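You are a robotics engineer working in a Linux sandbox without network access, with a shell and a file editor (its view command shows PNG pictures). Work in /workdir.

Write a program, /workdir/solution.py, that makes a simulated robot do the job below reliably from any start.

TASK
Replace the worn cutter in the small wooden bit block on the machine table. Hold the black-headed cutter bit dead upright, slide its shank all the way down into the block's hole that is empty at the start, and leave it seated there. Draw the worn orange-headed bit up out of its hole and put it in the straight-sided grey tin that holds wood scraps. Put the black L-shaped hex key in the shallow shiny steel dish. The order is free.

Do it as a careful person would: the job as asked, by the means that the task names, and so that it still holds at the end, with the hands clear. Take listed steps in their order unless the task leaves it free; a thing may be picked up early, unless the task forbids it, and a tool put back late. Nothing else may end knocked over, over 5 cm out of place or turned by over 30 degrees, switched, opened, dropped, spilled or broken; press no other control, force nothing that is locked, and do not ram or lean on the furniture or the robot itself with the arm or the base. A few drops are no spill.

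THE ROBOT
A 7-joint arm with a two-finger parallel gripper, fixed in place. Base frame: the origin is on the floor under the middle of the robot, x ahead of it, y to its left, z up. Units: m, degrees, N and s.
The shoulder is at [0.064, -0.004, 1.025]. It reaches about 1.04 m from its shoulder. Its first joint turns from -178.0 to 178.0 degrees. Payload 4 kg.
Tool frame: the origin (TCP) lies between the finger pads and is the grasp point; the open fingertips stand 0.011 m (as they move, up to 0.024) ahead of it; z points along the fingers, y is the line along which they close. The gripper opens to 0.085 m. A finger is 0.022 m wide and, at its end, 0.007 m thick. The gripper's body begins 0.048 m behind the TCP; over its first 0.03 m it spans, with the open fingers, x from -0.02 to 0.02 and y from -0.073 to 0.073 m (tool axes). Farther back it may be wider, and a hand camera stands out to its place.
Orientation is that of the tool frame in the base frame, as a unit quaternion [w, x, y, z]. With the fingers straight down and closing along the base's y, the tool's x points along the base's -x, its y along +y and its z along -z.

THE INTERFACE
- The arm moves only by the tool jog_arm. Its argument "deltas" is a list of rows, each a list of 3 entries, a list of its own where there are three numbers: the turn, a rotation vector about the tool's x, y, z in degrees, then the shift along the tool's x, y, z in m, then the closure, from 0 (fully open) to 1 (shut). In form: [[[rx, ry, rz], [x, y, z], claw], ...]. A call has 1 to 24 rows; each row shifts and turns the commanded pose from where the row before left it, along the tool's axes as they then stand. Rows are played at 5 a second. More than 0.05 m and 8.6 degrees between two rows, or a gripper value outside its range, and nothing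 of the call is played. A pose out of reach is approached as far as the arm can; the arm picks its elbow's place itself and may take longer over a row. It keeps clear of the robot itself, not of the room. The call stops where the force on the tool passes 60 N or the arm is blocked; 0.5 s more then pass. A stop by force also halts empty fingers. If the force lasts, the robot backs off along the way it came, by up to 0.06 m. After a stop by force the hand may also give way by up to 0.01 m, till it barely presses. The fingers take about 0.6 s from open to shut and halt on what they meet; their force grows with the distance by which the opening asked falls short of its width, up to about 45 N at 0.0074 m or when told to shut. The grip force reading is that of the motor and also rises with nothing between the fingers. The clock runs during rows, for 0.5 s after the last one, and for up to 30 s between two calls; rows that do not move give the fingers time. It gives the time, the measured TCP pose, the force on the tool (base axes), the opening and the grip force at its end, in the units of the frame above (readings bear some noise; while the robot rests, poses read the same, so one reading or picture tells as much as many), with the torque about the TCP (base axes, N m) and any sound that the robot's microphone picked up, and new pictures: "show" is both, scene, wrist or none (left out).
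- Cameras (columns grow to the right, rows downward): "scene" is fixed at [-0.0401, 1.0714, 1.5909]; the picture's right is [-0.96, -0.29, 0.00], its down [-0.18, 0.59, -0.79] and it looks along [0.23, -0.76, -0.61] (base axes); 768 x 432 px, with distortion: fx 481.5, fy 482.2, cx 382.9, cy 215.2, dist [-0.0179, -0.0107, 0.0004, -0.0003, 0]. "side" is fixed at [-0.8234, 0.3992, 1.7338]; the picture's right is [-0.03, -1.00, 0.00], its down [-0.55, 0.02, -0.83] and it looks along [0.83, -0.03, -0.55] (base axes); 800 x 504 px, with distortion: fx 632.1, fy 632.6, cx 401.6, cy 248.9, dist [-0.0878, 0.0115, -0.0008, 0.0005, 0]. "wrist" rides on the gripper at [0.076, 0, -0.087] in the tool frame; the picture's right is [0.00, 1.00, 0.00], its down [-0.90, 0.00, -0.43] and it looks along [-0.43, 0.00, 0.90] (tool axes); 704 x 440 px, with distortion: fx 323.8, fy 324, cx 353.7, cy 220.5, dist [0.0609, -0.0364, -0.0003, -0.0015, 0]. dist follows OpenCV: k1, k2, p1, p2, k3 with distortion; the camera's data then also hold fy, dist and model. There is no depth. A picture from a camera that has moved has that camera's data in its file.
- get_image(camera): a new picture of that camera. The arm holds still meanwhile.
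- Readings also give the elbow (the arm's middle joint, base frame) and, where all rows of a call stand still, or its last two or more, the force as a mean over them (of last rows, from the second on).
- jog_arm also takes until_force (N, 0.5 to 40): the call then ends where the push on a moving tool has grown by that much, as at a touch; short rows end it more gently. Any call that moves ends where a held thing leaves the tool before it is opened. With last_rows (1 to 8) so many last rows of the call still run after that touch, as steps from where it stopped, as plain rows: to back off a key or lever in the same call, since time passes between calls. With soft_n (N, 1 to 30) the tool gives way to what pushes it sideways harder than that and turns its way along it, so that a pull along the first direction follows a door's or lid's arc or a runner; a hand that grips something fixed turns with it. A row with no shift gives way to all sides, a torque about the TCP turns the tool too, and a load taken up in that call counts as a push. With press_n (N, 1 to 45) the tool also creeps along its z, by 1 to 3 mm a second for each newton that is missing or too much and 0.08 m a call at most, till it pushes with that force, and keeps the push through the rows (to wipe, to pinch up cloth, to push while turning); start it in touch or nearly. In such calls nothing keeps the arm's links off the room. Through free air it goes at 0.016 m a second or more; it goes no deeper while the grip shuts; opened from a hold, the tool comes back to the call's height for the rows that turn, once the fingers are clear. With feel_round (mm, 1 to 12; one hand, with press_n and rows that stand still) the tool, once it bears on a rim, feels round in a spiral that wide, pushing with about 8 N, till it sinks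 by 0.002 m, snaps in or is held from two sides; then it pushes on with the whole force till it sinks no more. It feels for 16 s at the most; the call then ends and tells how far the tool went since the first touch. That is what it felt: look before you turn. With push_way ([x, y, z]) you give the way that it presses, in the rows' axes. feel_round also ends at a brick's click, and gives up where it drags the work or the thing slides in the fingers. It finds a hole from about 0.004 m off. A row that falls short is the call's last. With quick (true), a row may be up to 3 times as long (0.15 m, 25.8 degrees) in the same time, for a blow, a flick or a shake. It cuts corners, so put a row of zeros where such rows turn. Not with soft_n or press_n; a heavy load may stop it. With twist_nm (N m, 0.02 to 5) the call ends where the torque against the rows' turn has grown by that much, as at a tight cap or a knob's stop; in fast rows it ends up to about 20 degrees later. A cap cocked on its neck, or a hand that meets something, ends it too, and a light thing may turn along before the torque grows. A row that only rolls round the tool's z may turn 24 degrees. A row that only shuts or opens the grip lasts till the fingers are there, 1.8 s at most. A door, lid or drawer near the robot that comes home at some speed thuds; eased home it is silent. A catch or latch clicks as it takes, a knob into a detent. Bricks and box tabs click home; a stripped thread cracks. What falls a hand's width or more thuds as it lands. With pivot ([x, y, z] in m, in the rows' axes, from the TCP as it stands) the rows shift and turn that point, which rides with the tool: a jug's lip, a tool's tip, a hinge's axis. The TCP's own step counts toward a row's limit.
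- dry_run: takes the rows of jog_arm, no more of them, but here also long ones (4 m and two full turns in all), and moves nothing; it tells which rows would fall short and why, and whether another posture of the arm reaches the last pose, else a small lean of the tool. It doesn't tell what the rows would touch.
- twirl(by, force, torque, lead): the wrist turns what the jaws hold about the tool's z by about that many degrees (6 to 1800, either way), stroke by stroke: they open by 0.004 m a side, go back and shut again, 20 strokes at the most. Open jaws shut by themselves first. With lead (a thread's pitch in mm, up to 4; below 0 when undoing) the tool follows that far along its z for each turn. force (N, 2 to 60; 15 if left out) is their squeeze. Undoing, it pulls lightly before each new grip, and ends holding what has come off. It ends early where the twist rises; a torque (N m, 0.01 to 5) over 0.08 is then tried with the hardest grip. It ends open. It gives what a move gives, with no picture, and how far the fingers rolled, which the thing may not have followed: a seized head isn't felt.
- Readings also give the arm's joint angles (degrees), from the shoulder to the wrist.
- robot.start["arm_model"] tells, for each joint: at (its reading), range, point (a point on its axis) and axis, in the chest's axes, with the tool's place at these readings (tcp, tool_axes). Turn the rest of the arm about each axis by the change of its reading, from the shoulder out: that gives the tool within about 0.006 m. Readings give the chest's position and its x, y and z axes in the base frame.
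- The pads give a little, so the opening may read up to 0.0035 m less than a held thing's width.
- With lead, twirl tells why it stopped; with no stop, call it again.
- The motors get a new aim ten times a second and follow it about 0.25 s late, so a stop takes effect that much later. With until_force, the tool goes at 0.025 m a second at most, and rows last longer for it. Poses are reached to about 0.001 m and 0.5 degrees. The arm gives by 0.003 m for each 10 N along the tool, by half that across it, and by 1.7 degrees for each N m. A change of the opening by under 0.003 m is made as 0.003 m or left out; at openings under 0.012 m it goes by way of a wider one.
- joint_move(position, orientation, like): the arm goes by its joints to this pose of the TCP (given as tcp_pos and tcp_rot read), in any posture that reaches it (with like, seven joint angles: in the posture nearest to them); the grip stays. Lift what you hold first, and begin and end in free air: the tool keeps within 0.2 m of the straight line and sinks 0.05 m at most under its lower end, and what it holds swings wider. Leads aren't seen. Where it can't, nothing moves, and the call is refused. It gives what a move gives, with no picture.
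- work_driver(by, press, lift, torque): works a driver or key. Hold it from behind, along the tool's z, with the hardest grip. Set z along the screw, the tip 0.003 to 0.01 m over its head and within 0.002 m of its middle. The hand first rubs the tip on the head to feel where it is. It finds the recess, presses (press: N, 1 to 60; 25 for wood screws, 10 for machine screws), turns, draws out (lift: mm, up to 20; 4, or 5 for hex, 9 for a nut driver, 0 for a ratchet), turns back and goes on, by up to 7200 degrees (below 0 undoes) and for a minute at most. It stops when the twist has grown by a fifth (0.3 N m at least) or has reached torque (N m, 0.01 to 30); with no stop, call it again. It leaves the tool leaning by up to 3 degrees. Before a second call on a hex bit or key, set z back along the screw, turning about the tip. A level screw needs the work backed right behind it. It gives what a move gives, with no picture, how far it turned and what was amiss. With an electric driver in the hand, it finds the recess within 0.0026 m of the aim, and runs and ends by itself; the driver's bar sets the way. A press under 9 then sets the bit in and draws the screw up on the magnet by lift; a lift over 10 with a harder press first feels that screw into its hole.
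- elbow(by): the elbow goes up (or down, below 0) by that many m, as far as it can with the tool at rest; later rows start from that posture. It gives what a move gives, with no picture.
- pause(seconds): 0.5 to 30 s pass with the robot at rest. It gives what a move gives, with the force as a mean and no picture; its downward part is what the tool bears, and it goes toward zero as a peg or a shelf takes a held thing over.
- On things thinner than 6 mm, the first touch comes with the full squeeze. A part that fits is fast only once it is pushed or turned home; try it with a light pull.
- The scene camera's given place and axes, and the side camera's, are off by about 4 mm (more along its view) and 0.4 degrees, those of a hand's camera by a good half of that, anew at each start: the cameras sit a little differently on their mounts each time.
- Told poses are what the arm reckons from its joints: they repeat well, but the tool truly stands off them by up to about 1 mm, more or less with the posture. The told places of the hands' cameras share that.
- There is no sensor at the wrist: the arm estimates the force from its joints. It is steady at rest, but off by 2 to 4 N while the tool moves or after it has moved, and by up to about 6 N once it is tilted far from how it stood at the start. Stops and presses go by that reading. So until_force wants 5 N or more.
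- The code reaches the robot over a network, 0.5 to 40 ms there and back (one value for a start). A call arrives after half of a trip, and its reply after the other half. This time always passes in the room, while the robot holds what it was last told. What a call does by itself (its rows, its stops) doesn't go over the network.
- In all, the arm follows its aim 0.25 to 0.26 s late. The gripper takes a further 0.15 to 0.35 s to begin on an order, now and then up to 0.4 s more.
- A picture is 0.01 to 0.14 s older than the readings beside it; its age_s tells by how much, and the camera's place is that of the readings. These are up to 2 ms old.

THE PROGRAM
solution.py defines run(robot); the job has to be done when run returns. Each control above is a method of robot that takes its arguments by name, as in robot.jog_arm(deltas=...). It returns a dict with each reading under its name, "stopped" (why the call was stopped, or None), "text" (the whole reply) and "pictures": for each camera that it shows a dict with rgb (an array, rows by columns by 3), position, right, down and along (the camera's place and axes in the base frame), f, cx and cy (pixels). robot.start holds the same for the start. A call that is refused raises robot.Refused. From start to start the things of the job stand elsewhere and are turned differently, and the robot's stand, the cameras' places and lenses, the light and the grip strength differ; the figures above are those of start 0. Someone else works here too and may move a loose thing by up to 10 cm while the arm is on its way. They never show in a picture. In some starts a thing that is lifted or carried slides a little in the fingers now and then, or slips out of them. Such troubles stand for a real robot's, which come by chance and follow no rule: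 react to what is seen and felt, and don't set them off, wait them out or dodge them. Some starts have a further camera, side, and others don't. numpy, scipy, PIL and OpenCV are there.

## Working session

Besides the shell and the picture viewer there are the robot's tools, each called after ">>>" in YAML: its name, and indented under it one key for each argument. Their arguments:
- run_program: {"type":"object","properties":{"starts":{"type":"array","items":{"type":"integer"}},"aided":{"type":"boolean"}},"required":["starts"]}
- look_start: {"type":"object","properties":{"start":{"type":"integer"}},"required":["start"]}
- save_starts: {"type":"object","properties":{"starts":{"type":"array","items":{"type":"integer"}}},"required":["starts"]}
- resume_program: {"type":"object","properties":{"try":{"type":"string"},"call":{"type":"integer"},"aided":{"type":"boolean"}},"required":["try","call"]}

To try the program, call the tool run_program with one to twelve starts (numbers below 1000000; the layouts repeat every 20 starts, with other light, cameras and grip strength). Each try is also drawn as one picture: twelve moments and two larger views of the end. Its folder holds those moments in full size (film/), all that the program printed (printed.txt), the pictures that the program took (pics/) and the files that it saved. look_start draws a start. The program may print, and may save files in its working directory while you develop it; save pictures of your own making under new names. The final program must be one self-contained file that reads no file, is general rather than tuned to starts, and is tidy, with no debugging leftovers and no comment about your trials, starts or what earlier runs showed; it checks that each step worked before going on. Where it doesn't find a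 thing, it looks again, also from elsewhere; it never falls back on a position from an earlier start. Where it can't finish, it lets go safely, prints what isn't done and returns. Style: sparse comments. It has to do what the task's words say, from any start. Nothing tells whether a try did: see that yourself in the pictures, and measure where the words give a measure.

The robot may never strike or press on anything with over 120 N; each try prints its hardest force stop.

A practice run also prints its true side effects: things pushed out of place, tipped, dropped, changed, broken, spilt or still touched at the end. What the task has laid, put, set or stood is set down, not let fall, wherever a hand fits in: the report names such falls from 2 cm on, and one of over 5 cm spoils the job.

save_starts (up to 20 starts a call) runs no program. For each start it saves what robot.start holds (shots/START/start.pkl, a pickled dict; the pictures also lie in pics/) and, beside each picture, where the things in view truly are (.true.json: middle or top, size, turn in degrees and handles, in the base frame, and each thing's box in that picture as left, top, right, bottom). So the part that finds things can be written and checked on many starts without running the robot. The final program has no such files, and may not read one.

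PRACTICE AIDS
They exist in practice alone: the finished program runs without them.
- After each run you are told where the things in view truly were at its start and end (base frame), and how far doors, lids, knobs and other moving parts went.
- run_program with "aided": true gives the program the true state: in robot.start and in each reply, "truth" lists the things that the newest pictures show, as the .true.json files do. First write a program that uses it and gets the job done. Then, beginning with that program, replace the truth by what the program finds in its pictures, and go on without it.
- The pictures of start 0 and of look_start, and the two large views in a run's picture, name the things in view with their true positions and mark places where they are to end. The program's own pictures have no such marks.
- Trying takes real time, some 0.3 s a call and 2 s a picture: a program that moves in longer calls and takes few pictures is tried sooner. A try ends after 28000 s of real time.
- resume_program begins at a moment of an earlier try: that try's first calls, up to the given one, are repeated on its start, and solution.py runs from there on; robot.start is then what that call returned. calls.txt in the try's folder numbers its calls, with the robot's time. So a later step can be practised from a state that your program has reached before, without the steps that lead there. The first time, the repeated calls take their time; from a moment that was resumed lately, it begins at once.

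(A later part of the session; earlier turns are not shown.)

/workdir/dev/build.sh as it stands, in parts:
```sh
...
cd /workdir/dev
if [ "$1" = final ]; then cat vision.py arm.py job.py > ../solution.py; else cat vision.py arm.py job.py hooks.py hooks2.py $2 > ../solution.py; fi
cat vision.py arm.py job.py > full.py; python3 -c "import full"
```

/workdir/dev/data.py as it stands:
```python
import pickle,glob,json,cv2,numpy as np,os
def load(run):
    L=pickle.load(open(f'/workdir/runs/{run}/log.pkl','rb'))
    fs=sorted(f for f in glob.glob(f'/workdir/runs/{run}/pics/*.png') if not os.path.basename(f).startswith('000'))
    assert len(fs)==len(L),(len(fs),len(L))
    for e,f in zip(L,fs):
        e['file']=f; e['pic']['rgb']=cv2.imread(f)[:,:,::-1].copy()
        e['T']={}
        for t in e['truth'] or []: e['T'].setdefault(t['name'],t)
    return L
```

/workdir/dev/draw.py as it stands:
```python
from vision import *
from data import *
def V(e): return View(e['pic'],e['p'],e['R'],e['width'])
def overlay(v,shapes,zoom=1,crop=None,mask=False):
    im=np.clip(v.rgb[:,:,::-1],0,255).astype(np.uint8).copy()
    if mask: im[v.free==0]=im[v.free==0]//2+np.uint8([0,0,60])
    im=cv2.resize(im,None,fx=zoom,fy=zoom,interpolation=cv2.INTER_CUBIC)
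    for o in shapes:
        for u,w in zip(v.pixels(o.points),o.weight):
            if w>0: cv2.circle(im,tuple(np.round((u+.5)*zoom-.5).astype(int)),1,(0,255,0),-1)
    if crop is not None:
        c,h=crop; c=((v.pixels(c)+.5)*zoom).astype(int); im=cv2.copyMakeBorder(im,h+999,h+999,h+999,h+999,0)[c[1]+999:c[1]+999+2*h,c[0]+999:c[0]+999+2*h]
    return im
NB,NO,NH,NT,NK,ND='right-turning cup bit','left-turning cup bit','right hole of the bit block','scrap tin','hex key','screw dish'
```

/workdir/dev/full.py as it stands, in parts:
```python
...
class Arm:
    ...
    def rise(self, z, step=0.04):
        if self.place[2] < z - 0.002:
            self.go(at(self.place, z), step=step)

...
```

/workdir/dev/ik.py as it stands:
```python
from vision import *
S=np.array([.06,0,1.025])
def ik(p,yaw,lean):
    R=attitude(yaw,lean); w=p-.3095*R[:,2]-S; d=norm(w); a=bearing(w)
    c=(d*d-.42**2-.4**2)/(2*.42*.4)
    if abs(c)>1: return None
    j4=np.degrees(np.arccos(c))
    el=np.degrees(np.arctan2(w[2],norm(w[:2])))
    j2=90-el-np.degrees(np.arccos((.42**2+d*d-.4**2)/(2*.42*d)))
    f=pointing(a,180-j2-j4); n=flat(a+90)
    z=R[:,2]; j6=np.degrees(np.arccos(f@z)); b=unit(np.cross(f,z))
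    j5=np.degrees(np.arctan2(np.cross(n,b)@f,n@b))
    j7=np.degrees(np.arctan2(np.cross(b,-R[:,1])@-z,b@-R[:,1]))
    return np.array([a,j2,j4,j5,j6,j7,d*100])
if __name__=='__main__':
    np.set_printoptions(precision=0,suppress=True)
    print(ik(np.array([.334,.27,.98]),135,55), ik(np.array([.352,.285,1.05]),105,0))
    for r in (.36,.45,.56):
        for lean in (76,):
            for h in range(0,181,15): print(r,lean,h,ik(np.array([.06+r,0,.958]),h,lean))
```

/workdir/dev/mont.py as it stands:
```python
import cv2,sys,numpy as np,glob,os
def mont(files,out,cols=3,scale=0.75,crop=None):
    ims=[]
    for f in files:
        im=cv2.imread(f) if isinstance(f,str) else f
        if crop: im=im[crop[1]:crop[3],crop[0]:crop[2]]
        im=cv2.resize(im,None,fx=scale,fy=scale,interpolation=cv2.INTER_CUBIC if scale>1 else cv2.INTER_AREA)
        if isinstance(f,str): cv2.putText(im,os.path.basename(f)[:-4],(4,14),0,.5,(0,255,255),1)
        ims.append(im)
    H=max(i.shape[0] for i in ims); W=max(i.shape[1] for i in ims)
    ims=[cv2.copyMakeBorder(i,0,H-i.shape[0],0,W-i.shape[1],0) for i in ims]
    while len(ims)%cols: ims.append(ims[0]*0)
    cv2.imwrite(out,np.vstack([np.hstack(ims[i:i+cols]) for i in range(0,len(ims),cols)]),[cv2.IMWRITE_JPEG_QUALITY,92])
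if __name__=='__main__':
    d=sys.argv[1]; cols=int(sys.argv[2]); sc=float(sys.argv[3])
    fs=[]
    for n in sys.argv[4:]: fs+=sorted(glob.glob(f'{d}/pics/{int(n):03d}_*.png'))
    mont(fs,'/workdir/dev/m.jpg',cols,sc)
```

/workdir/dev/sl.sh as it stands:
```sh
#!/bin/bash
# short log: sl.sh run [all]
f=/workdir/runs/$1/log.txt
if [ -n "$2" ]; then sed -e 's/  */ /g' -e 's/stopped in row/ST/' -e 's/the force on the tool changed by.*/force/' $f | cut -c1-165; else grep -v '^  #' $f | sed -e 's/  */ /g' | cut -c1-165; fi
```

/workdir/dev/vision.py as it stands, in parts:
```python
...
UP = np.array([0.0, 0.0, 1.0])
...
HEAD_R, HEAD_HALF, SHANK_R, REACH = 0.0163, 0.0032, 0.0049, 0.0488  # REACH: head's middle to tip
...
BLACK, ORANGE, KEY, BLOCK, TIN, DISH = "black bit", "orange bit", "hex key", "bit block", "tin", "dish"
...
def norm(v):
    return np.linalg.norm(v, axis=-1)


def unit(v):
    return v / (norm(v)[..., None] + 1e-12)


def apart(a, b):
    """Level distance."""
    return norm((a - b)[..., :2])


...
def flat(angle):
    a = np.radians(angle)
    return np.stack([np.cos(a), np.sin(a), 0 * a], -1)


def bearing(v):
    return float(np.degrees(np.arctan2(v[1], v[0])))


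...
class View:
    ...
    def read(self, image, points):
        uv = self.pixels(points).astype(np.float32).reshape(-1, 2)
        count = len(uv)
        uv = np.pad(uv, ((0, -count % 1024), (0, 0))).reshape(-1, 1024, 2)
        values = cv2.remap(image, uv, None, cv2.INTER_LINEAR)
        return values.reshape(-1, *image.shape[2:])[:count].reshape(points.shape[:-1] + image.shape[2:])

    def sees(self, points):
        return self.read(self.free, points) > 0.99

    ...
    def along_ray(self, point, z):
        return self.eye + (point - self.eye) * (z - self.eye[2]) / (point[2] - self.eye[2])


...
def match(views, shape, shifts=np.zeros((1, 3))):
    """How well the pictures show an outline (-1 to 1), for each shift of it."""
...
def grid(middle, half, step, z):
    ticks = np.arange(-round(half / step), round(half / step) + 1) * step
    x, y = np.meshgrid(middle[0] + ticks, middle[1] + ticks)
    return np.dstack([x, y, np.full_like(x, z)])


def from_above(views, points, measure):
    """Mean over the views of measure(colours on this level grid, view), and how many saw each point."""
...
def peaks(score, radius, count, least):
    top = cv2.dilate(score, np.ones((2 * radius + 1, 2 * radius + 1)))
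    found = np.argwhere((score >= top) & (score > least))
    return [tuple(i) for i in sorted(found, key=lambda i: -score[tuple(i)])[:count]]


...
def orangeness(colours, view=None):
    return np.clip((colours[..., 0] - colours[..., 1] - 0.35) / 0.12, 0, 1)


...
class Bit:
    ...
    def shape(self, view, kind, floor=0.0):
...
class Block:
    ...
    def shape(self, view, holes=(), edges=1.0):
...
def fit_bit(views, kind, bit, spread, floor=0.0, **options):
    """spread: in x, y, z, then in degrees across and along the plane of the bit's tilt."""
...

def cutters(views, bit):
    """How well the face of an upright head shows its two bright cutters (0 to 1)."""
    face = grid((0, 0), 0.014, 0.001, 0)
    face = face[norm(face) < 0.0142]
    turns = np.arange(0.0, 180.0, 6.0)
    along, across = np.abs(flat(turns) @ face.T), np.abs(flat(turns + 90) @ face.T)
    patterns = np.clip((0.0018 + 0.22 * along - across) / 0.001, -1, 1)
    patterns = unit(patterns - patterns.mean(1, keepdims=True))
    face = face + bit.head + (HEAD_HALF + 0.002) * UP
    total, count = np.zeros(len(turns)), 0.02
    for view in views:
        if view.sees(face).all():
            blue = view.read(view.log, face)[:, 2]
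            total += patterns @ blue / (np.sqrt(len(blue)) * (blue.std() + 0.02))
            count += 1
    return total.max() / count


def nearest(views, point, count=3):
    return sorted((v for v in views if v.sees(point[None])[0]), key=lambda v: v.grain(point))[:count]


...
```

```bash
cd /workdir/dev; ls ../runs; python3 - <<'E'
import re
s=open('vision.py').read()
old=s[s.index("def cutters(views, bit):"):s.index("def nearest(")]
new='''def cutters(views, bit):
    """How well the face of an upright head shows its two bright cutters (0 to 1)."""
    face = grid((0, 0), 0.014, 0.001, 0)
    face = face[norm(face) < 0.0142]
    turns = np.arange(0.0, 180.0, 6.0)
    along, across = np.abs(flat(turns) @ face.T), np.abs(flat(turns + 90) @ face.T)
    patterns = np.clip((0.0018 + 0.22 * along - across) / 0.001, -1, 1)
    patterns = unit(patterns - patterns.mean(1, keepdims=True))
    face = face + bit.head + (HEAD_HALF + 0.002) * UP
    total, count = np.zeros(len(turns)), 0.02
    for view in views:
        if view.sees(face).all():
            blue = view.read(view.log, face)[:, 2]
            total += patterns @ blue / (np.sqrt(len(blue)) * (blue.std() + 0.02))
            count += 1
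    return total.max() / count


'''
assert old==new
E
cat > t7.py <<'E'
from draw import *
import sys,glob,pickle
np.set_printoptions(precision=3,suppress=True,linewidth=200)
step=.002
window = grid((0, 0), 0.014, step, 0)
ring = ((norm(window) > 0.004) & (norm(window) < 0.0145)).astype(np.float32); ring /= ring.sum()
angle = 2 * np.arctan2(window[..., 1], window[..., 0]).astype(np.float32)
def bow(kind):
  def bow_tie(colours, view):
    grey = colours[..., 2]
    mean=cv2.filter2D(grey, -1, ring)
    variance = np.abs(cv2.filter2D(grey * grey, -1, ring) - mean ** 2)+.005
    offs=np.argwhere(ring>0); offs=offs[:len(offs)//2:2]
    pad=np.pad(grey,7,'edge'); h,w=grey.shape
    odd=sum((pad[i:i+h,j:j+w]-pad[14-i:14-i+h,14-j:14-j+w])**2 for i,j in offs)/len(offs)
    sym=np.clip(1-odd/2/variance,0,1)
    waves = np.array([cv2.filter2D(grey, -1, ring * wave(angle)) for wave in (np.cos, np.sin)])
    tint = cv2.filter2D(orangeness(colours), -1, ring) > 0.15
    return waves / np.sqrt(variance)*sym*(tint == (kind == ORANGE))
  return bow_tie
def sym(view,bit):
    face = grid((0, 0), 0.014, 0.001, 0); face = face[norm(face) < 0.0142]+ bit.head + (HEAD_HALF + 0.002) * UP
    b=view.read(view.log, face)[:, 2]; b=b-b.mean()
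    return (b*b[::-1]).mean()/((b*b).mean()+.001)
def either(v,b,kind,fl):
    def sh(v):
        o=b.shape(v,kind,fl); o.weight=o.weight*o.rise.any(1); o.rise=o.rise*0; return o
    return match([v],sh)[0]
rows=[]
for run in sorted(os.path.basename(os.path.dirname(f)) for f in glob.glob('/workdir/runs/*/log.pkl')):
    if run[:3] not in ('005','008','009','010'): continue
    try: L=load(run)
    except Exception as ex: print(run,ex); continue
    for n,e in enumerate(L):
        if 'width' not in e: e['width']=.085
        if e['width']<.04: continue
        v=None
        for kind,nm in ((BLACK,NB),(ORANGE,NO)):
            t=e['T'].get(nm)
            if not t or t['tilt']>3 or t['centre'][2]>.936: continue
            v=v or V(e)
            h=np.array(t['centre'])+[0,0,.0218]
            if not v.sees(h+grid((0,0),.02,.02,0).reshape(-1,3)).all() or norm(h-v.eye)>.5: continue
            pts=grid(h+[.0007,.0011,0],.17,step,.955)
            S=np.hypot(*from_above([v],pts,bow(kind))[0])
            got=False
            for r,i in enumerate(peaks(S,3,20,.08)):
                true=apart(pts[i],h)<.008
                fl=.932 if true and h[2]>.952 else .895
                b=Bit(v.along_ray(pts[i],h[2]+.005)-.005*UP,-UP)
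                b=max((Bit(b.head+s,-UP) for s in grid((0,0),.001,.001,0).reshape(-1,3)),key=lambda b:cutters([v],b))
                c0,s0=cutters([v],b),sym(v,b)
                if c0<.35 and not true: continue
                b2=fit_bit([v],kind,b,[.002,.002,.001,.3,.3],fl)
                rows.append((run,n,kind,true,r,S[i],c0,s0,cutters([v],b2),sym(v,b2),b2.score,either(v,b2,kind,fl),norm(h-v.eye))); got|=true
            if not got: print('missed',run,n,kind,norm(h-v.eye))
pickle.dump(rows,open('rows.pkl','wb'))
E
time python3 t7.py
```

```text
002_start0
003_start0
003_start3
004_start0
004_start20
005_start1
005_start2
005_start3
005_start4
006_start0
006_start3
007_start5
007_start7
008_start0
008_start1
008_start2
008_start3
008_start4
008_start5
008_start6
008_start7
008_start8
008_start9
009_start0
009_start10
009_start6
010_start6
010_start9
missed 005_start3 7 black bit 0.15720085877628012
missed 005_start4 7 black bit 0.15716049121837203
missed 005_start4 8 black bit 0.12011228080425414
missed 008_start2 1 orange bit 0.47630744273000813
missed 010_start6 16 black bit 0.1502427702087524
missed 010_start9 13 black bit 0.2421926712351138
missed 010_start9 17 black bit 0.1507605386034421
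real	0m30.365s
user	0m30.340s
sys	0m0.176s
```

```bash
cd /workdir/dev; python3 - <<'E'
import pickle,numpy as np
np.set_printoptions(precision=2,suppress=True,linewidth=200)
R=pickle.load(open('rows.pkl','rb'))
for kind in ('black bit','orange bit'):
  T=np.array([r[4:] for r in R if r[2]==kind and r[3]]);F=np.array([r[4:] for r in R if r[2]==kind and not r[3]])
  print(kind,len(T),len(F),'rank S c0 s0 c s outline either dist')
  for q in (0,5,20,50): print(' T',q,np.percentile(T,q,axis=0))
  if len(F):
    for q in (100,99,95,50): print(' F',q,np.percentile(F,q,axis=0))
for r in sorted((r for r in R if r[3]),key=lambda r:r[8]*r[9])[:14]: print(r[:5],np.array(r[5:]))
print()
for r in sorted((r for r in R if not r[3]),key=lambda r:-r[8]*r[9])[:10]: print(r[:5],np.array(r[5:]))
from draw import *
from mont import mont
ims=[]
for run,n in (('005_start3',7),('005_start4',7),('005_start4',8),('010_start6',16),('010_start9',13),('010_start9',17)):
    e=load(run)[n]; e.setdefault('width',.085); v=V(e); h=np.array(e['T'][NB]['centre'])+[0,0,.027]
    ims.append(np.clip(v.read(v.rgb,grid(h,.03,.0003,h[2]))[:,:,::-1],0,255).astype(np.uint8))
mont(ims,'m.jpg',6,1)
E
```

```text
black bit 112 536 rank S c0 s0 c s outline either dist
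 T 0 [ 0.    0.17  0.11  0.51  0.11  0.33 -0.22 -0.17  0.11]
 T 5 [ 0.    0.21  0.56  0.69  0.6   0.55 -0.    0.12  0.17]
 T 20 [0.   0.33 0.8  0.86 0.79 0.77 0.44 0.5  0.25]
 T 50 [0.   0.41 0.82 0.93 0.82 0.92 0.57 0.59 0.39]
 F 100 [19.    0.41  0.75  0.96  0.72  0.97  0.51  0.37  0.49]
 F 99 [19.    0.37  0.69  0.92  0.67  0.91  0.34  0.21  0.49]
 F 95 [18.    0.34  0.6   0.87  0.58  0.85  0.23  0.06  0.45]
 F 50 [10.    0.24  0.43  0.55  0.42  0.51  0.04 -0.11  0.39]
orange bit 98 99 rank S c0 s0 c s outline either dist
 T 0 [ 0.    0.13  0.07  0.28  0.    0.11 -0.08 -0.1   0.15]
 T 5 [ 0.    0.19  0.2   0.59  0.13  0.4   0.01 -0.03  0.18]
 T 20 [0.   0.29 0.78 0.81 0.78 0.77 0.38 0.48 0.25]
 T 50 [0.   0.41 0.83 0.94 0.83 0.95 0.49 0.57 0.4 ]
 F 100 [7.   0.43 0.83 0.94 0.83 0.95 0.37 0.7  0.5 ]
 F 99 [6.02 0.43 0.8  0.92 0.8  0.94 0.28 0.46 0.48]
 F 95 [5.   0.32 0.55 0.69 0.55 0.66 0.19 0.16 0.48]
 F 50 [ 3.    0.16  0.45  0.39  0.44  0.35  0.01 -0.06  0.41]
('008_start1', 7, 'orange bit', np.True_, 0) [0.45 0.82 0.97 0.   0.98 0.4  0.59 0.42]
('008_start4', 7, 'orange bit', np.True_, 1) [0.2  0.07 0.6  0.08 0.12 0.02 0.1  0.41]
('005_start4', 2, 'orange bit', np.True_, 2) [0.13 0.13 0.48 0.12 0.26 0.06 0.1  0.39]
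('008_start3', 6, 'black bit', np.True_, 10) [ 0.21  0.11  0.77  0.11  0.48 -0.22 -0.05  0.43]
('005_start3', 2, 'orange bit', np.True_, 2) [0.17 0.1  0.7  0.12 0.54 0.01 0.06 0.4 ]
('005_start4', 3, 'orange bit', np.True_, 2) [0.25 0.24 0.64 0.21 0.31 0.09 0.01 0.46]
('008_start7', 0, 'orange bit', np.True_, 2) [ 0.19  0.11  0.6   0.12  0.56 -0.05 -0.08  0.37]
('010_start6', 11, 'orange bit', np.True_, 1) [0.17 0.67 0.28 0.66 0.11 0.46 0.71 0.15]
('008_start4', 2, 'orange bit', np.True_, 1) [ 0.2   0.12  0.75  0.13  0.71 -0.08 -0.07  0.37]
('005_start3', 1, 'orange bit', np.True_, 3) [ 0.16  0.26  0.44  0.25  0.37  0.01 -0.1   0.42]
('008_start3', 1, 'orange bit', np.True_, 3) [ 0.16  0.27  0.45  0.27  0.41 -0.   -0.05  0.38]
('005_start3', 13, 'black bit', np.True_, 10) [ 0.21  0.22  0.75  0.22  0.55  0.01 -0.1   0.21]
('005_start3', 5, 'black bit', np.True_, 16) [ 0.2   0.22  0.54  0.21  0.61 -0.02 -0.1   0.25]
('010_start6', 8, 'black bit', np.True_, 10) [ 0.21  0.15  0.88  0.15  0.83 -0.06 -0.07  0.43]

('008_start2', 1, 'orange bit', np.False_, 0) [0.43 0.83 0.94 0.83 0.94 0.37 0.7  0.48]
('008_start3', 0, 'orange bit', np.False_, 0) [0.43 0.8  0.92 0.8  0.95 0.21 0.46 0.47]
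('010_start9', 17, 'black bit', np.False_, 0) [ 0.36  0.64  0.84  0.64  0.87 -0.04 -0.26  0.15]
('005_start3', 7, 'black bit', np.False_, 1) [ 0.31  0.69  0.77  0.69  0.79 -0.05 -0.14  0.16]
('008_start3', 12, 'black bit', np.False_, 10) [ 0.28  0.73  0.7   0.72  0.72  0.09 -0.17  0.25]
('008_start7', 1, 'black bit', np.False_, 15) [ 0.24  0.75  0.83  0.71  0.71 -0.05 -0.09  0.38]
('010_start9', 17, 'black bit', np.False_, 1) [ 0.31  0.65  0.73  0.65  0.74  0.21 -0.01  0.15]
('010_start9', 10, 'black bit', np.False_, 0) [ 0.37  0.61  0.86  0.61  0.76 -0.03 -0.28  0.25]
('010_start9', 15, 'black bit', np.False_, 3) [ 0.32  0.57  0.83  0.56  0.81  0.01 -0.22  0.33]
('009_start10', 3, 'black bit', np.False_, 5) [ 0.34  0.74  0.75  0.66  0.68  0.1  -0.26  0.43]
```

View /workdir/dev/m.jpg

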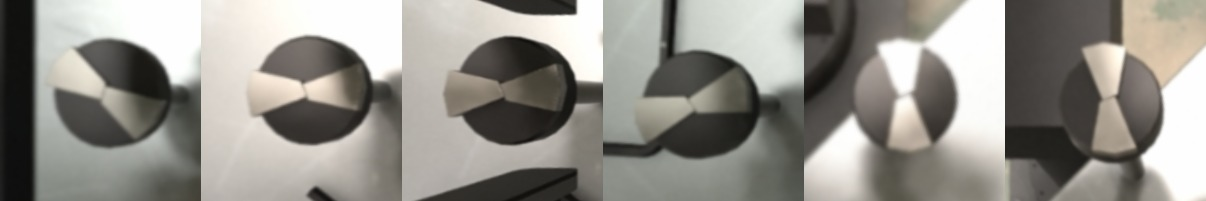

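```bash
cd /workdir/dev; sed -i 's/\*sym\*(tint/*(tint/; s/peaks(S,3,20,.08)/peaks(S,2,80,.2)/; s/if c0<.35 and not true: continue/if c0<.45: continue/' t7.py; time python3 t7.py; python3 - <<'E'
import pickle,numpy as np
np.set_printoptions(precision=2,suppress=True,linewidth=200)
R=pickle.load(open('rows.pkl','rb'))
for a,b,c in ((.7,.3,0),(.6,0,.4),(.5,0,.5),(.5,.15,.35)):
  sc=lambda r:a*r[8]+b*r[10]+c*r[11]
  for kind in ('black bit','orange bit'):
    T={}
    for r in R:
        if r[2]==kind and r[3] and r[-1]<.33: T[r[:2]]=max(T.get(r[:2],0),sc(r))
    F=[sc(r) for r in R if r[2]==kind and not r[3] and r[-1]<.33]
    print((a,b,c),kind,len(T),np.sort(list(T.values()))[:6],np.sort(F)[::-1][:6], min(T,key=T.get))
print(sorted(r[4] for r in R if r[3] and r[8]>.6)[-10:])
E
```

```text
missed 005_start2 1 orange bit 0.47144870346624135
missed 008_start2 1 orange bit 0.47630744273000813
missed 008_start3 0 orange bit 0.47086552220352684
(0.7, 0.3, 0) black bit 43 [0.52 0.52 0.64 0.64 0.65 0.66] [0.53 0.51 0.48 0.48 0.47 0.46] ('010_start9', 10)
(0.7, 0.3, 0) orange bit 25 [0.6  0.67 0.67 0.67 0.67 0.68] [0.46 0.44 0.4  0.36 0.36 0.35] ('010_start6', 11)
(0.6, 0, 0.4) black bit 43 [0.64 0.64 0.66 0.68 0.68 0.68] [0.39 0.38 0.38 0.36 0.36 0.36] ('010_start6', 16)
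(0.6, 0, 0.4) orange bit 25 [0.67 0.68 0.7  0.71 0.71 0.72] [0.34 0.29 0.29 0.28 0.28 0.27] ('010_start6', 10)
(0.5, 0, 0.5) black bit 43 [0.62 0.62 0.65 0.67 0.67 0.67] [0.34 0.33 0.33 0.31 0.31 0.29] ('010_start6', 16)
(0.5, 0, 0.5) orange bit 25 [0.62 0.68 0.69 0.69 0.69 0.7 ] [0.29 0.26 0.25 0.24 0.23 0.22] ('010_start6', 10)
(0.5, 0.15, 0.35) black bit 43 [0.59 0.61 0.61 0.63 0.66 0.66] [0.35 0.33 0.33 0.31 0.31 0.31] ('010_start9', 10)
(0.5, 0.15, 0.35) orange bit 25 [0.61 0.65 0.67 0.67 0.68 0.69] [0.31 0.25 0.25 0.24 0.23 0.23] ('010_start6', 10)
[6, 6, 6, 7, 7, 7, 9, 11, 13, 14]
real	0m51.462s
user	0m51.489s
sys	0m0.160s
```

```bash
cd /workdir/dev; sed -i 's/\.4\*\*2/.3144**2/g; s/2\*\.42\*\.4)/2*.42*.3144)/' ik.py; python3 - <<'E'
from ik import *
np.set_printoptions(precision=0,suppress=True,linewidth=200)
print(ik(np.array([.197,.4696,1.1006]),73.7,0), 'real 75 24 2 65 -1 90 1')
print(ik(np.array([.4924,-.0866,1.2403]),-11.9,34), 'real -15 -6 -4 86 0 66 0')
for r in (.33,.42,.5,.58):
    for h in range(30,151,15): print(r,h,ik(np.array([.06+r,0,.958]),h,76), ik(np.array([.06+r,0,.958])-.12*flat(h)+[0,0,.05],h,76))
import json,glob
for s in range(20):
    T={}
    for f in glob.glob(f'/workdir/shots/{s}/pics/*.true.json'):
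        d=json.load(open(f)); d=d if isinstance(d,list) else d.get('things',d)
        for t in d: T.setdefault(t['name'],t)
    o=[]
    for n in ('right-turning cup bit','left-turning cup bit','right hole of the bit block','scrap tin','hex key','screw dish'):
        t=T.get(n); c=t and (t.get('centre') or t.get('top'))
        o.append('%.2f@%4.0f'%(apart(np.array(c),S),bearing(np.array(c)-S)) if c else '    -    ')
    print(s,*o)
E
```

```text
[74. 25. 65.  0. 91. -0. 62.] real 75 24 2 65 -1 90 1
[-11.  -6.  86.  -1.  66.  -1.  54.] real -15 -6 -4 86 0 66 0
0.33 30 [ -65.   46.  160.   92.   75. -153.   17.] [-99.  28. 149.  50.  78. 177.  22.]
0.33 45 [ -61.   40.  145.   75.   75. -175.   24.] [-84.  31. 134.  49.  86. 168.  30.]
0.33 60 [-55.  41. 132.  63.  79. 173.  32.] [-72.  36. 118.  46.  94. 161.  39.]
0.33 75 [-49.  43. 119.  54.  86. 165.  38.] [-61.  42. 103.  43. 102. 156.  47.]
0.33 90 [-42.  47. 107.  46.  94. 161.  45.] [-52.  48.  87.  40. 112. 152.  54.]
0.33 105 [-35.  50.  95.  39. 103. 158.  50.] [-43.  55.  71.  37. 122. 150.  60.]
0.33 120 [-28.  54.  85.  33. 111. 159.  55.] [-34.  62.  55.  35. 132. 148.  65.]
0.33 135 [-21.  58.  76.  26. 118. 161.  58.] [-25.  69.  37.  33. 144. 147.  70.]
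0.33 150 [-14.  60.  69.  19. 125. 165.  61.] [-17.  79.  16.  35. 157. 144.  73.]
0.42 30 [ -43.   41.  149.  109.   79. -170.   22.] [-75.  28. 148.  74.  77. 176.  23.]
0.42 45 [-46.  40. 135.  88.  76. 175.  30.] [-68.  32. 130.  64.  84. 163.  33.]
0.42 60 [-44.  43. 121.  73.  81. 164.  37.] [-60.  38. 111.  57.  92. 154.  42.]
0.42 75 [-40.  47. 106.  61.  88. 156.  45.] [-53.  46.  92.  52. 102. 147.  51.]
0.42 90 [-36.  52.  92.  53.  98. 151.  52.] [-45.  54.  72.  49. 114. 141.  60.]
0.42 105 [-30.  57.  78.  46. 109. 148.  58.] [-38.  64.  49.  48. 128. 135.  67.]
0.42 120 [-25.  63.  64.  40. 120. 147.  63.] [-30.  80.  13.  60. 146. 117.  73.]
0.42 135 [-19.  68.  50.  35. 131. 149.  67.] None
0.42 150 [-12.  73.  37.  28. 141. 153.  70.] None
0.5 30 [-32.  40. 138. 117.  75. 178.  28.] [-57.  29. 142.  91.  76. 171.  26.]
0.5 45 [-36.  42. 124.  95.  74. 165.  36.] [-56.  34. 123.  75.  81. 157.  36.]
0.5 60 [-37.  46. 109.  78.  80. 155.  44.] [-51.  42. 102.  65.  91. 147.  47.]
0.5 75 [-34.  51.  93.  66.  90. 146.  51.] [-46.  51.  80.  58. 103. 139.  57.]
0.5 90 [-31.  58.  76.  58. 101. 141.  58.] [-40.  62.  54.  56. 117. 130.  66.]
0.5 105 [-27.  65.  57.  53. 114. 136.  65.] [-34.  84.   4.  72. 138. 102.  73.]
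0.5 120 [-22.  74.  35.  51. 130. 131.  70.] None
0.5 135 None None
0.5 150 None None
0.58 30 [-25.  42. 125. 121.  69. 168.  35.] [-44.  31. 133. 101.  72. 164.  31.]
0.58 45 [-30.  45. 111.  98.  71. 156.  42.] [-46.  38. 113.  82.  78. 150.  41.]
0.58 60 [-31.  51.  95.  81.  79. 145.  50.] [-45.  47.  91.  70.  89. 139.  52.]
0.58 75 [-30.  57.  77.  70.  91. 136.  58.] [-41.  58.  64.  64. 103. 128.  62.]
0.58 90 [-27.  66.  55.  63. 105. 128.  65.] [-36.  75.  24.  67. 122. 110.  72.]
0.58 105 [-24.  79.  24.  64. 123. 116.  72.] None
0.58 120 None None
0.58 135 None None
0.58 150 None None
0 0.51@  56 0.57@  79 0.53@  71 0.65@  91 0.58@  44 0.45@  28
1 0.46@  43 0.53@  71 0.50@  63 0.69@  90 0.55@  45 0.47@  22
2 0.45@  31 0.55@  34 0.51@  26 0.77@  54 0.58@  -4 0.44@ -14
3 0.32@  21 0.42@  43 0.37@  34 0.67@  56 0.39@   5 0.42@ -38
4 0.40@  -2 0.48@  31 0.44@  22 0.51@  47 0.41@  10 0.43@ -29
5 0.48@  21 0.53@  47 0.48@  41 0.63@  58 0.37@  28 0.42@ -21
6 0.36@   4 0.43@  33 0.39@  23 0.54@  55 0.31@   0 0.41@ -32
7 0.38@  45 0.50@  77 0.47@  68 0.60@  84 0.48@  54 0.46@  17
8 0.56@  54 0.56@  81 0.52@  74 0.67@  88 0.48@  57 0.52@  28
9 0.35@  66 0.51@  78 0.47@  70 0.65@  95 0.50@  40 0.47@  16
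10 0.22@  16 0.42@  43 0.37@  34 0.59@  53 0.43@  21 0.37@ -25
11 0.53@  53 0.50@  76 0.46@  68 0.69@  91 0.41@  43 0.48@  23
12 0.66@  53 0.59@  72 0.56@  65 0.69@  87 0.55@  37 0.58@  23
13 0.59@  37 0.57@  68 0.55@  61 0.70@  76 0.44@  55 0.60@  25
14 0.30@  12 0.41@  44 0.36@  35 0.57@  55 0.33@ -10 0.41@ -37
15 0.39@  24 0.47@  46 0.42@  38 0.64@  63 0.29@   2 0.36@ -31
16 0.48@   6 0.48@  30 0.44@  21 0.57@  40 0.31@   1 0.51@ -25
17 0.43@  28 0.42@  44 0.37@  35 0.56@  54 0.29@  -4 0.43@ -38
18 0.52@  -3 0.46@  26 0.43@  17 0.66@  45 0.43@ -12 0.52@ -31
19 0.42@  16 0.47@  46 0.42@  39 0.55@  59 0.34@  11 0.39@ -23
```

```bash
cd /workdir/dev; ./sl.sh 010_start6 all | sed -n 26,75p; python3 - <<'E'
from draw import *
from mont import mont
ims=[]
for run in ['008_start%d'%i for i in range(10)]+['010_start6']:
    L=load(run); c=None
    for e in L:
        t=e['T'].get(NT)
        if t: c=np.array(t['centre']); break
    if c is None: continue
    c[2]=.912
    vs=[V(e) for e in L if e['T'].get(NT)]
    v=min(vs,key=lambda v:apart(v.eye,c)/(v.eye[2]-.9))
    ims.append(np.clip(v.read(v.rgb,grid(c,.07,.0007,c[2]))[:,:,::-1],0,255).astype(np.uint8))
print([ (t['name'],t['centre'],t['size']) for t in L[9]['truth'] if 'scrap' in t['name']])
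mont(ims,'m.jpg',6,1)
E
```

```text
 #20 look[9] look<locate<worn_bit_done<g
find (tin) -> Round[0.3677 0.4406 0.9714] s0.74 0.0s
worn_bit_done () -> False 0.1s
 #21 t40 J [0.4175 0.2361 1.1 ] [33.4 0.3 0. ] w 0.0851 j [33 16 0 78 0 86 0] F [1.5, 0.9, 0.1] 
 #22 look[10] look<locate<pick<g<stow_worn_bit
find (orange bit) -> Bit[0.4174 0.2367 0.9553] h-121 t0.0 s0.68 0.0s
choose (30,0,0) -> 3 0.6s
 #23 t42 J [0.4172 0.2371 1.0792] [30.1 -0. 0. ] w 0.0851 j [33 16 0 81 0 83 -3] F [2.1, -0.4, 0.6] 
 #24 t43 5 [0.4169 0.2359 0.9996] [30.1 -0. 0. ] w 0.0851 j [33 19 -1 93 0 69 -3] F [0.5, 1.1, 1.1] 
 #25 look[11] look<confirm<g<pick<g<stow_worn_bit
confirm (orange bit) -> Bit[0.4175 0.2365 0.9558] h-127 t0.0 s0.46 0.1s
 #26 t45 1 [0.4174 0.2366 0.9996] [29.5 -0. 0. ] w 0.054 j [33 19 0 92 0 69 -4] F [0.6, 0.4, 0.6] 
 #27 t46 2 [0.4174 0.2366 0.9997] [30.1 -0. 0. ] w 0.054 j [33 19 -1 92 0 69 -3] F [0.5, -0.1, 0.6] 
 #28 t48 7F [0.4177 0.2364 0.9724] [30.1 -0. 0. ] w 0.054 j [33 20 -1 96 0 64 -3] F [1.2, -0.2, 1.2] 
 #29 t49 4F [0.4178 0.2364 0.9648] [30.1 -0. 0. ] w 0.054 j [33 21 -1 96 0 63 -3] F [1.3, 0.6, 0.6] 
 #30 t50 1 [0.4179 0.2364 0.9648] [30.3 -0. 0. ] w 0.0325 j [33 21 -1 96 0 63 -3] F [1.1, 0.4, 0.7] 
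 #31 t52 9 [0.4173 0.2359 0.9944] [30.1 0.1 -0. ] w 0.0325 j [33 19 -1 93 0 68 -3] F [0.9, 0.6, -1.8] 
pick (orange bit) -> None 0.8s
plan_into (Round[0.3677 0.4406 0.9714] s0.74) -> ([0.3586 0.4459 0. ],(140,12,0.0),0.9616,0.9612) 4.0s
 #32 t58 7 [0.4172 0.236 1.0426] [30.3 0.1 -0. ] w 0.0325 j [33 17 -1 87 0 76 -4] F [0.4, 0.7, -2.1] 
 #33 t62 17 [0.3592 0.4465 1.0436] [140. 11.9 0.1] w 0.0325 j [ 35 35 -29 64 4 83 81] F [1.0, -0.1, -1.0] 
 #34 look[12] look<stow<g<stow_worn_bit
 truth left-turning cup bit [0.353, 0.452, 1.013] 19.0 12
find (tin) -> Round[0.3683 0.4395 0.9705] s0.53 0.0s
 #35 t63 2 [0.3587 0.4447 1.0434] [140. 11.9 0.1] w 0.0325 j [ 34 35 -29 64 4 83 81] F [0.3, 0.9, -0.6] 
 #36 t67 14F [0.3588 0.4448 0.9777] [140. 11.9 0.1] w 0.0325 j [ 34 37 -28 73 5 72 82] F [0.2, -0.3, 0.7] 
 #37 t69 9F [0.3587 0.4447 0.9623] [140. 12.1 0.1] w 0.0325 j [ 34 38 -28 75 5 70 82] F [0.6, -1.0, 4.6] 
 #38 t70 1 [0.3589 0.4448 0.96 ] [140. 12.1 0.1] w 0.0431 j [ 34 38 -28 75 5 70 82] F [0.7, 0.0, 1.3] 
 #39 t72 7 [0.359 0.4446 0.9906] [140. 12.1 0.1] w 0.0431 j [ 34 36 -29 72 5 74 82] F [0.4, 1.1, -1.5] 
set_down (0.9616) -> None 0.0s
stow (tin) -> None 4.1s
 #40 t74 6 [0.3584 0.4448 1.0805] [140. 12.1 0.1] w 0.0431 j [ 35 34 -30 58 4 89 80] F [0.2, 0.7, -1.3] 
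 #41 t78 J [0.3681 0.4394 1.1002] [55.2 -0.1 -0.2] w 0.0431 j [ 65 32 21 53 -11 96 7] F [2.2, -0.3, -0.3] 
 #42 look[13] look<locate<worn_bit_done<g
 truth left-turning cup bit [0.372, 0.437, 0.921] 32.0 62
find (tin) -> Round[0.3678 0.4411 0.9717] s0.74 0.0s
worn_bit_done () -> True 0.1s
 #43 t81 J [0.418 0.1976 1.1 ] [28.8 -0.2 0.1] w 0.0431 j [29 13 0 81 0 86 0] F [0.8, 0.7, 0.5] 
 #44 look[14] look<locate<new_bit_done<g
find (bit block) -> Block[0.418 0.1967 0.9323] y-90.2 s0.79 0.1s
new_bit_done () -> False 0.1s
 #45 t83 J [0.4192 0.029 1.1002] [ 4.7 -0.2 0. ] w 0.0431 j [ 0 7 -5 89 1 84 0] F [0.0, 1.2, 0.9] 
 #46 look[15] look<locate<pick<g<seat_new_bit<g
find (black bit) -> Bit[0.4195 0.0293 0.9492] h-157 t0.0 s0.79 0.1s
choose (0,0,0) -> 0 0.4s
 #47 t85 1 [0.4195 0.0297 1.1001] [ 4.8 -0.2 -0.1] w 0.0851 j [ 0 7 -5 89 1 84 0] F [0.0, 1.3, 0.8] 
 #48 t86 J [0.4192 0.0297 1.0728] [ 0.3 -0.3 -0.1] w 0.0851 j [ -5 8 -11 93 2 79 -6] F [0.5, 0.7, 2.0] 
 #49 t88 5 [0.42 0.0294 0.994 ] [-0.2 0.2 0. ] w 0.0851 j [ -4 11 -11 105 2 64 -7] F [0.2, 0.7, 0.5] 
 #50 look[16] look<confirm<g<pick<g<seat_new_bit<g
confirm (black bit) -> Bit[0.4194 0.0293 0.9499] h40 t0.1 s0.59 0.1s
[('scrap tin', [0.369, 0.44, 0.935], [0.108, 0.105, 0.07]), ('scrap block', [0.369, 0.44, 0.91], [0.031, 0.018, 0.012]), ('scrap block', [0.348, 0.427, 0.91], [0.028, 0.018, 0.012]), ('scrap block', [0.39, 0.453, 0.91], [0.034, 0.018, 0.012])]
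```

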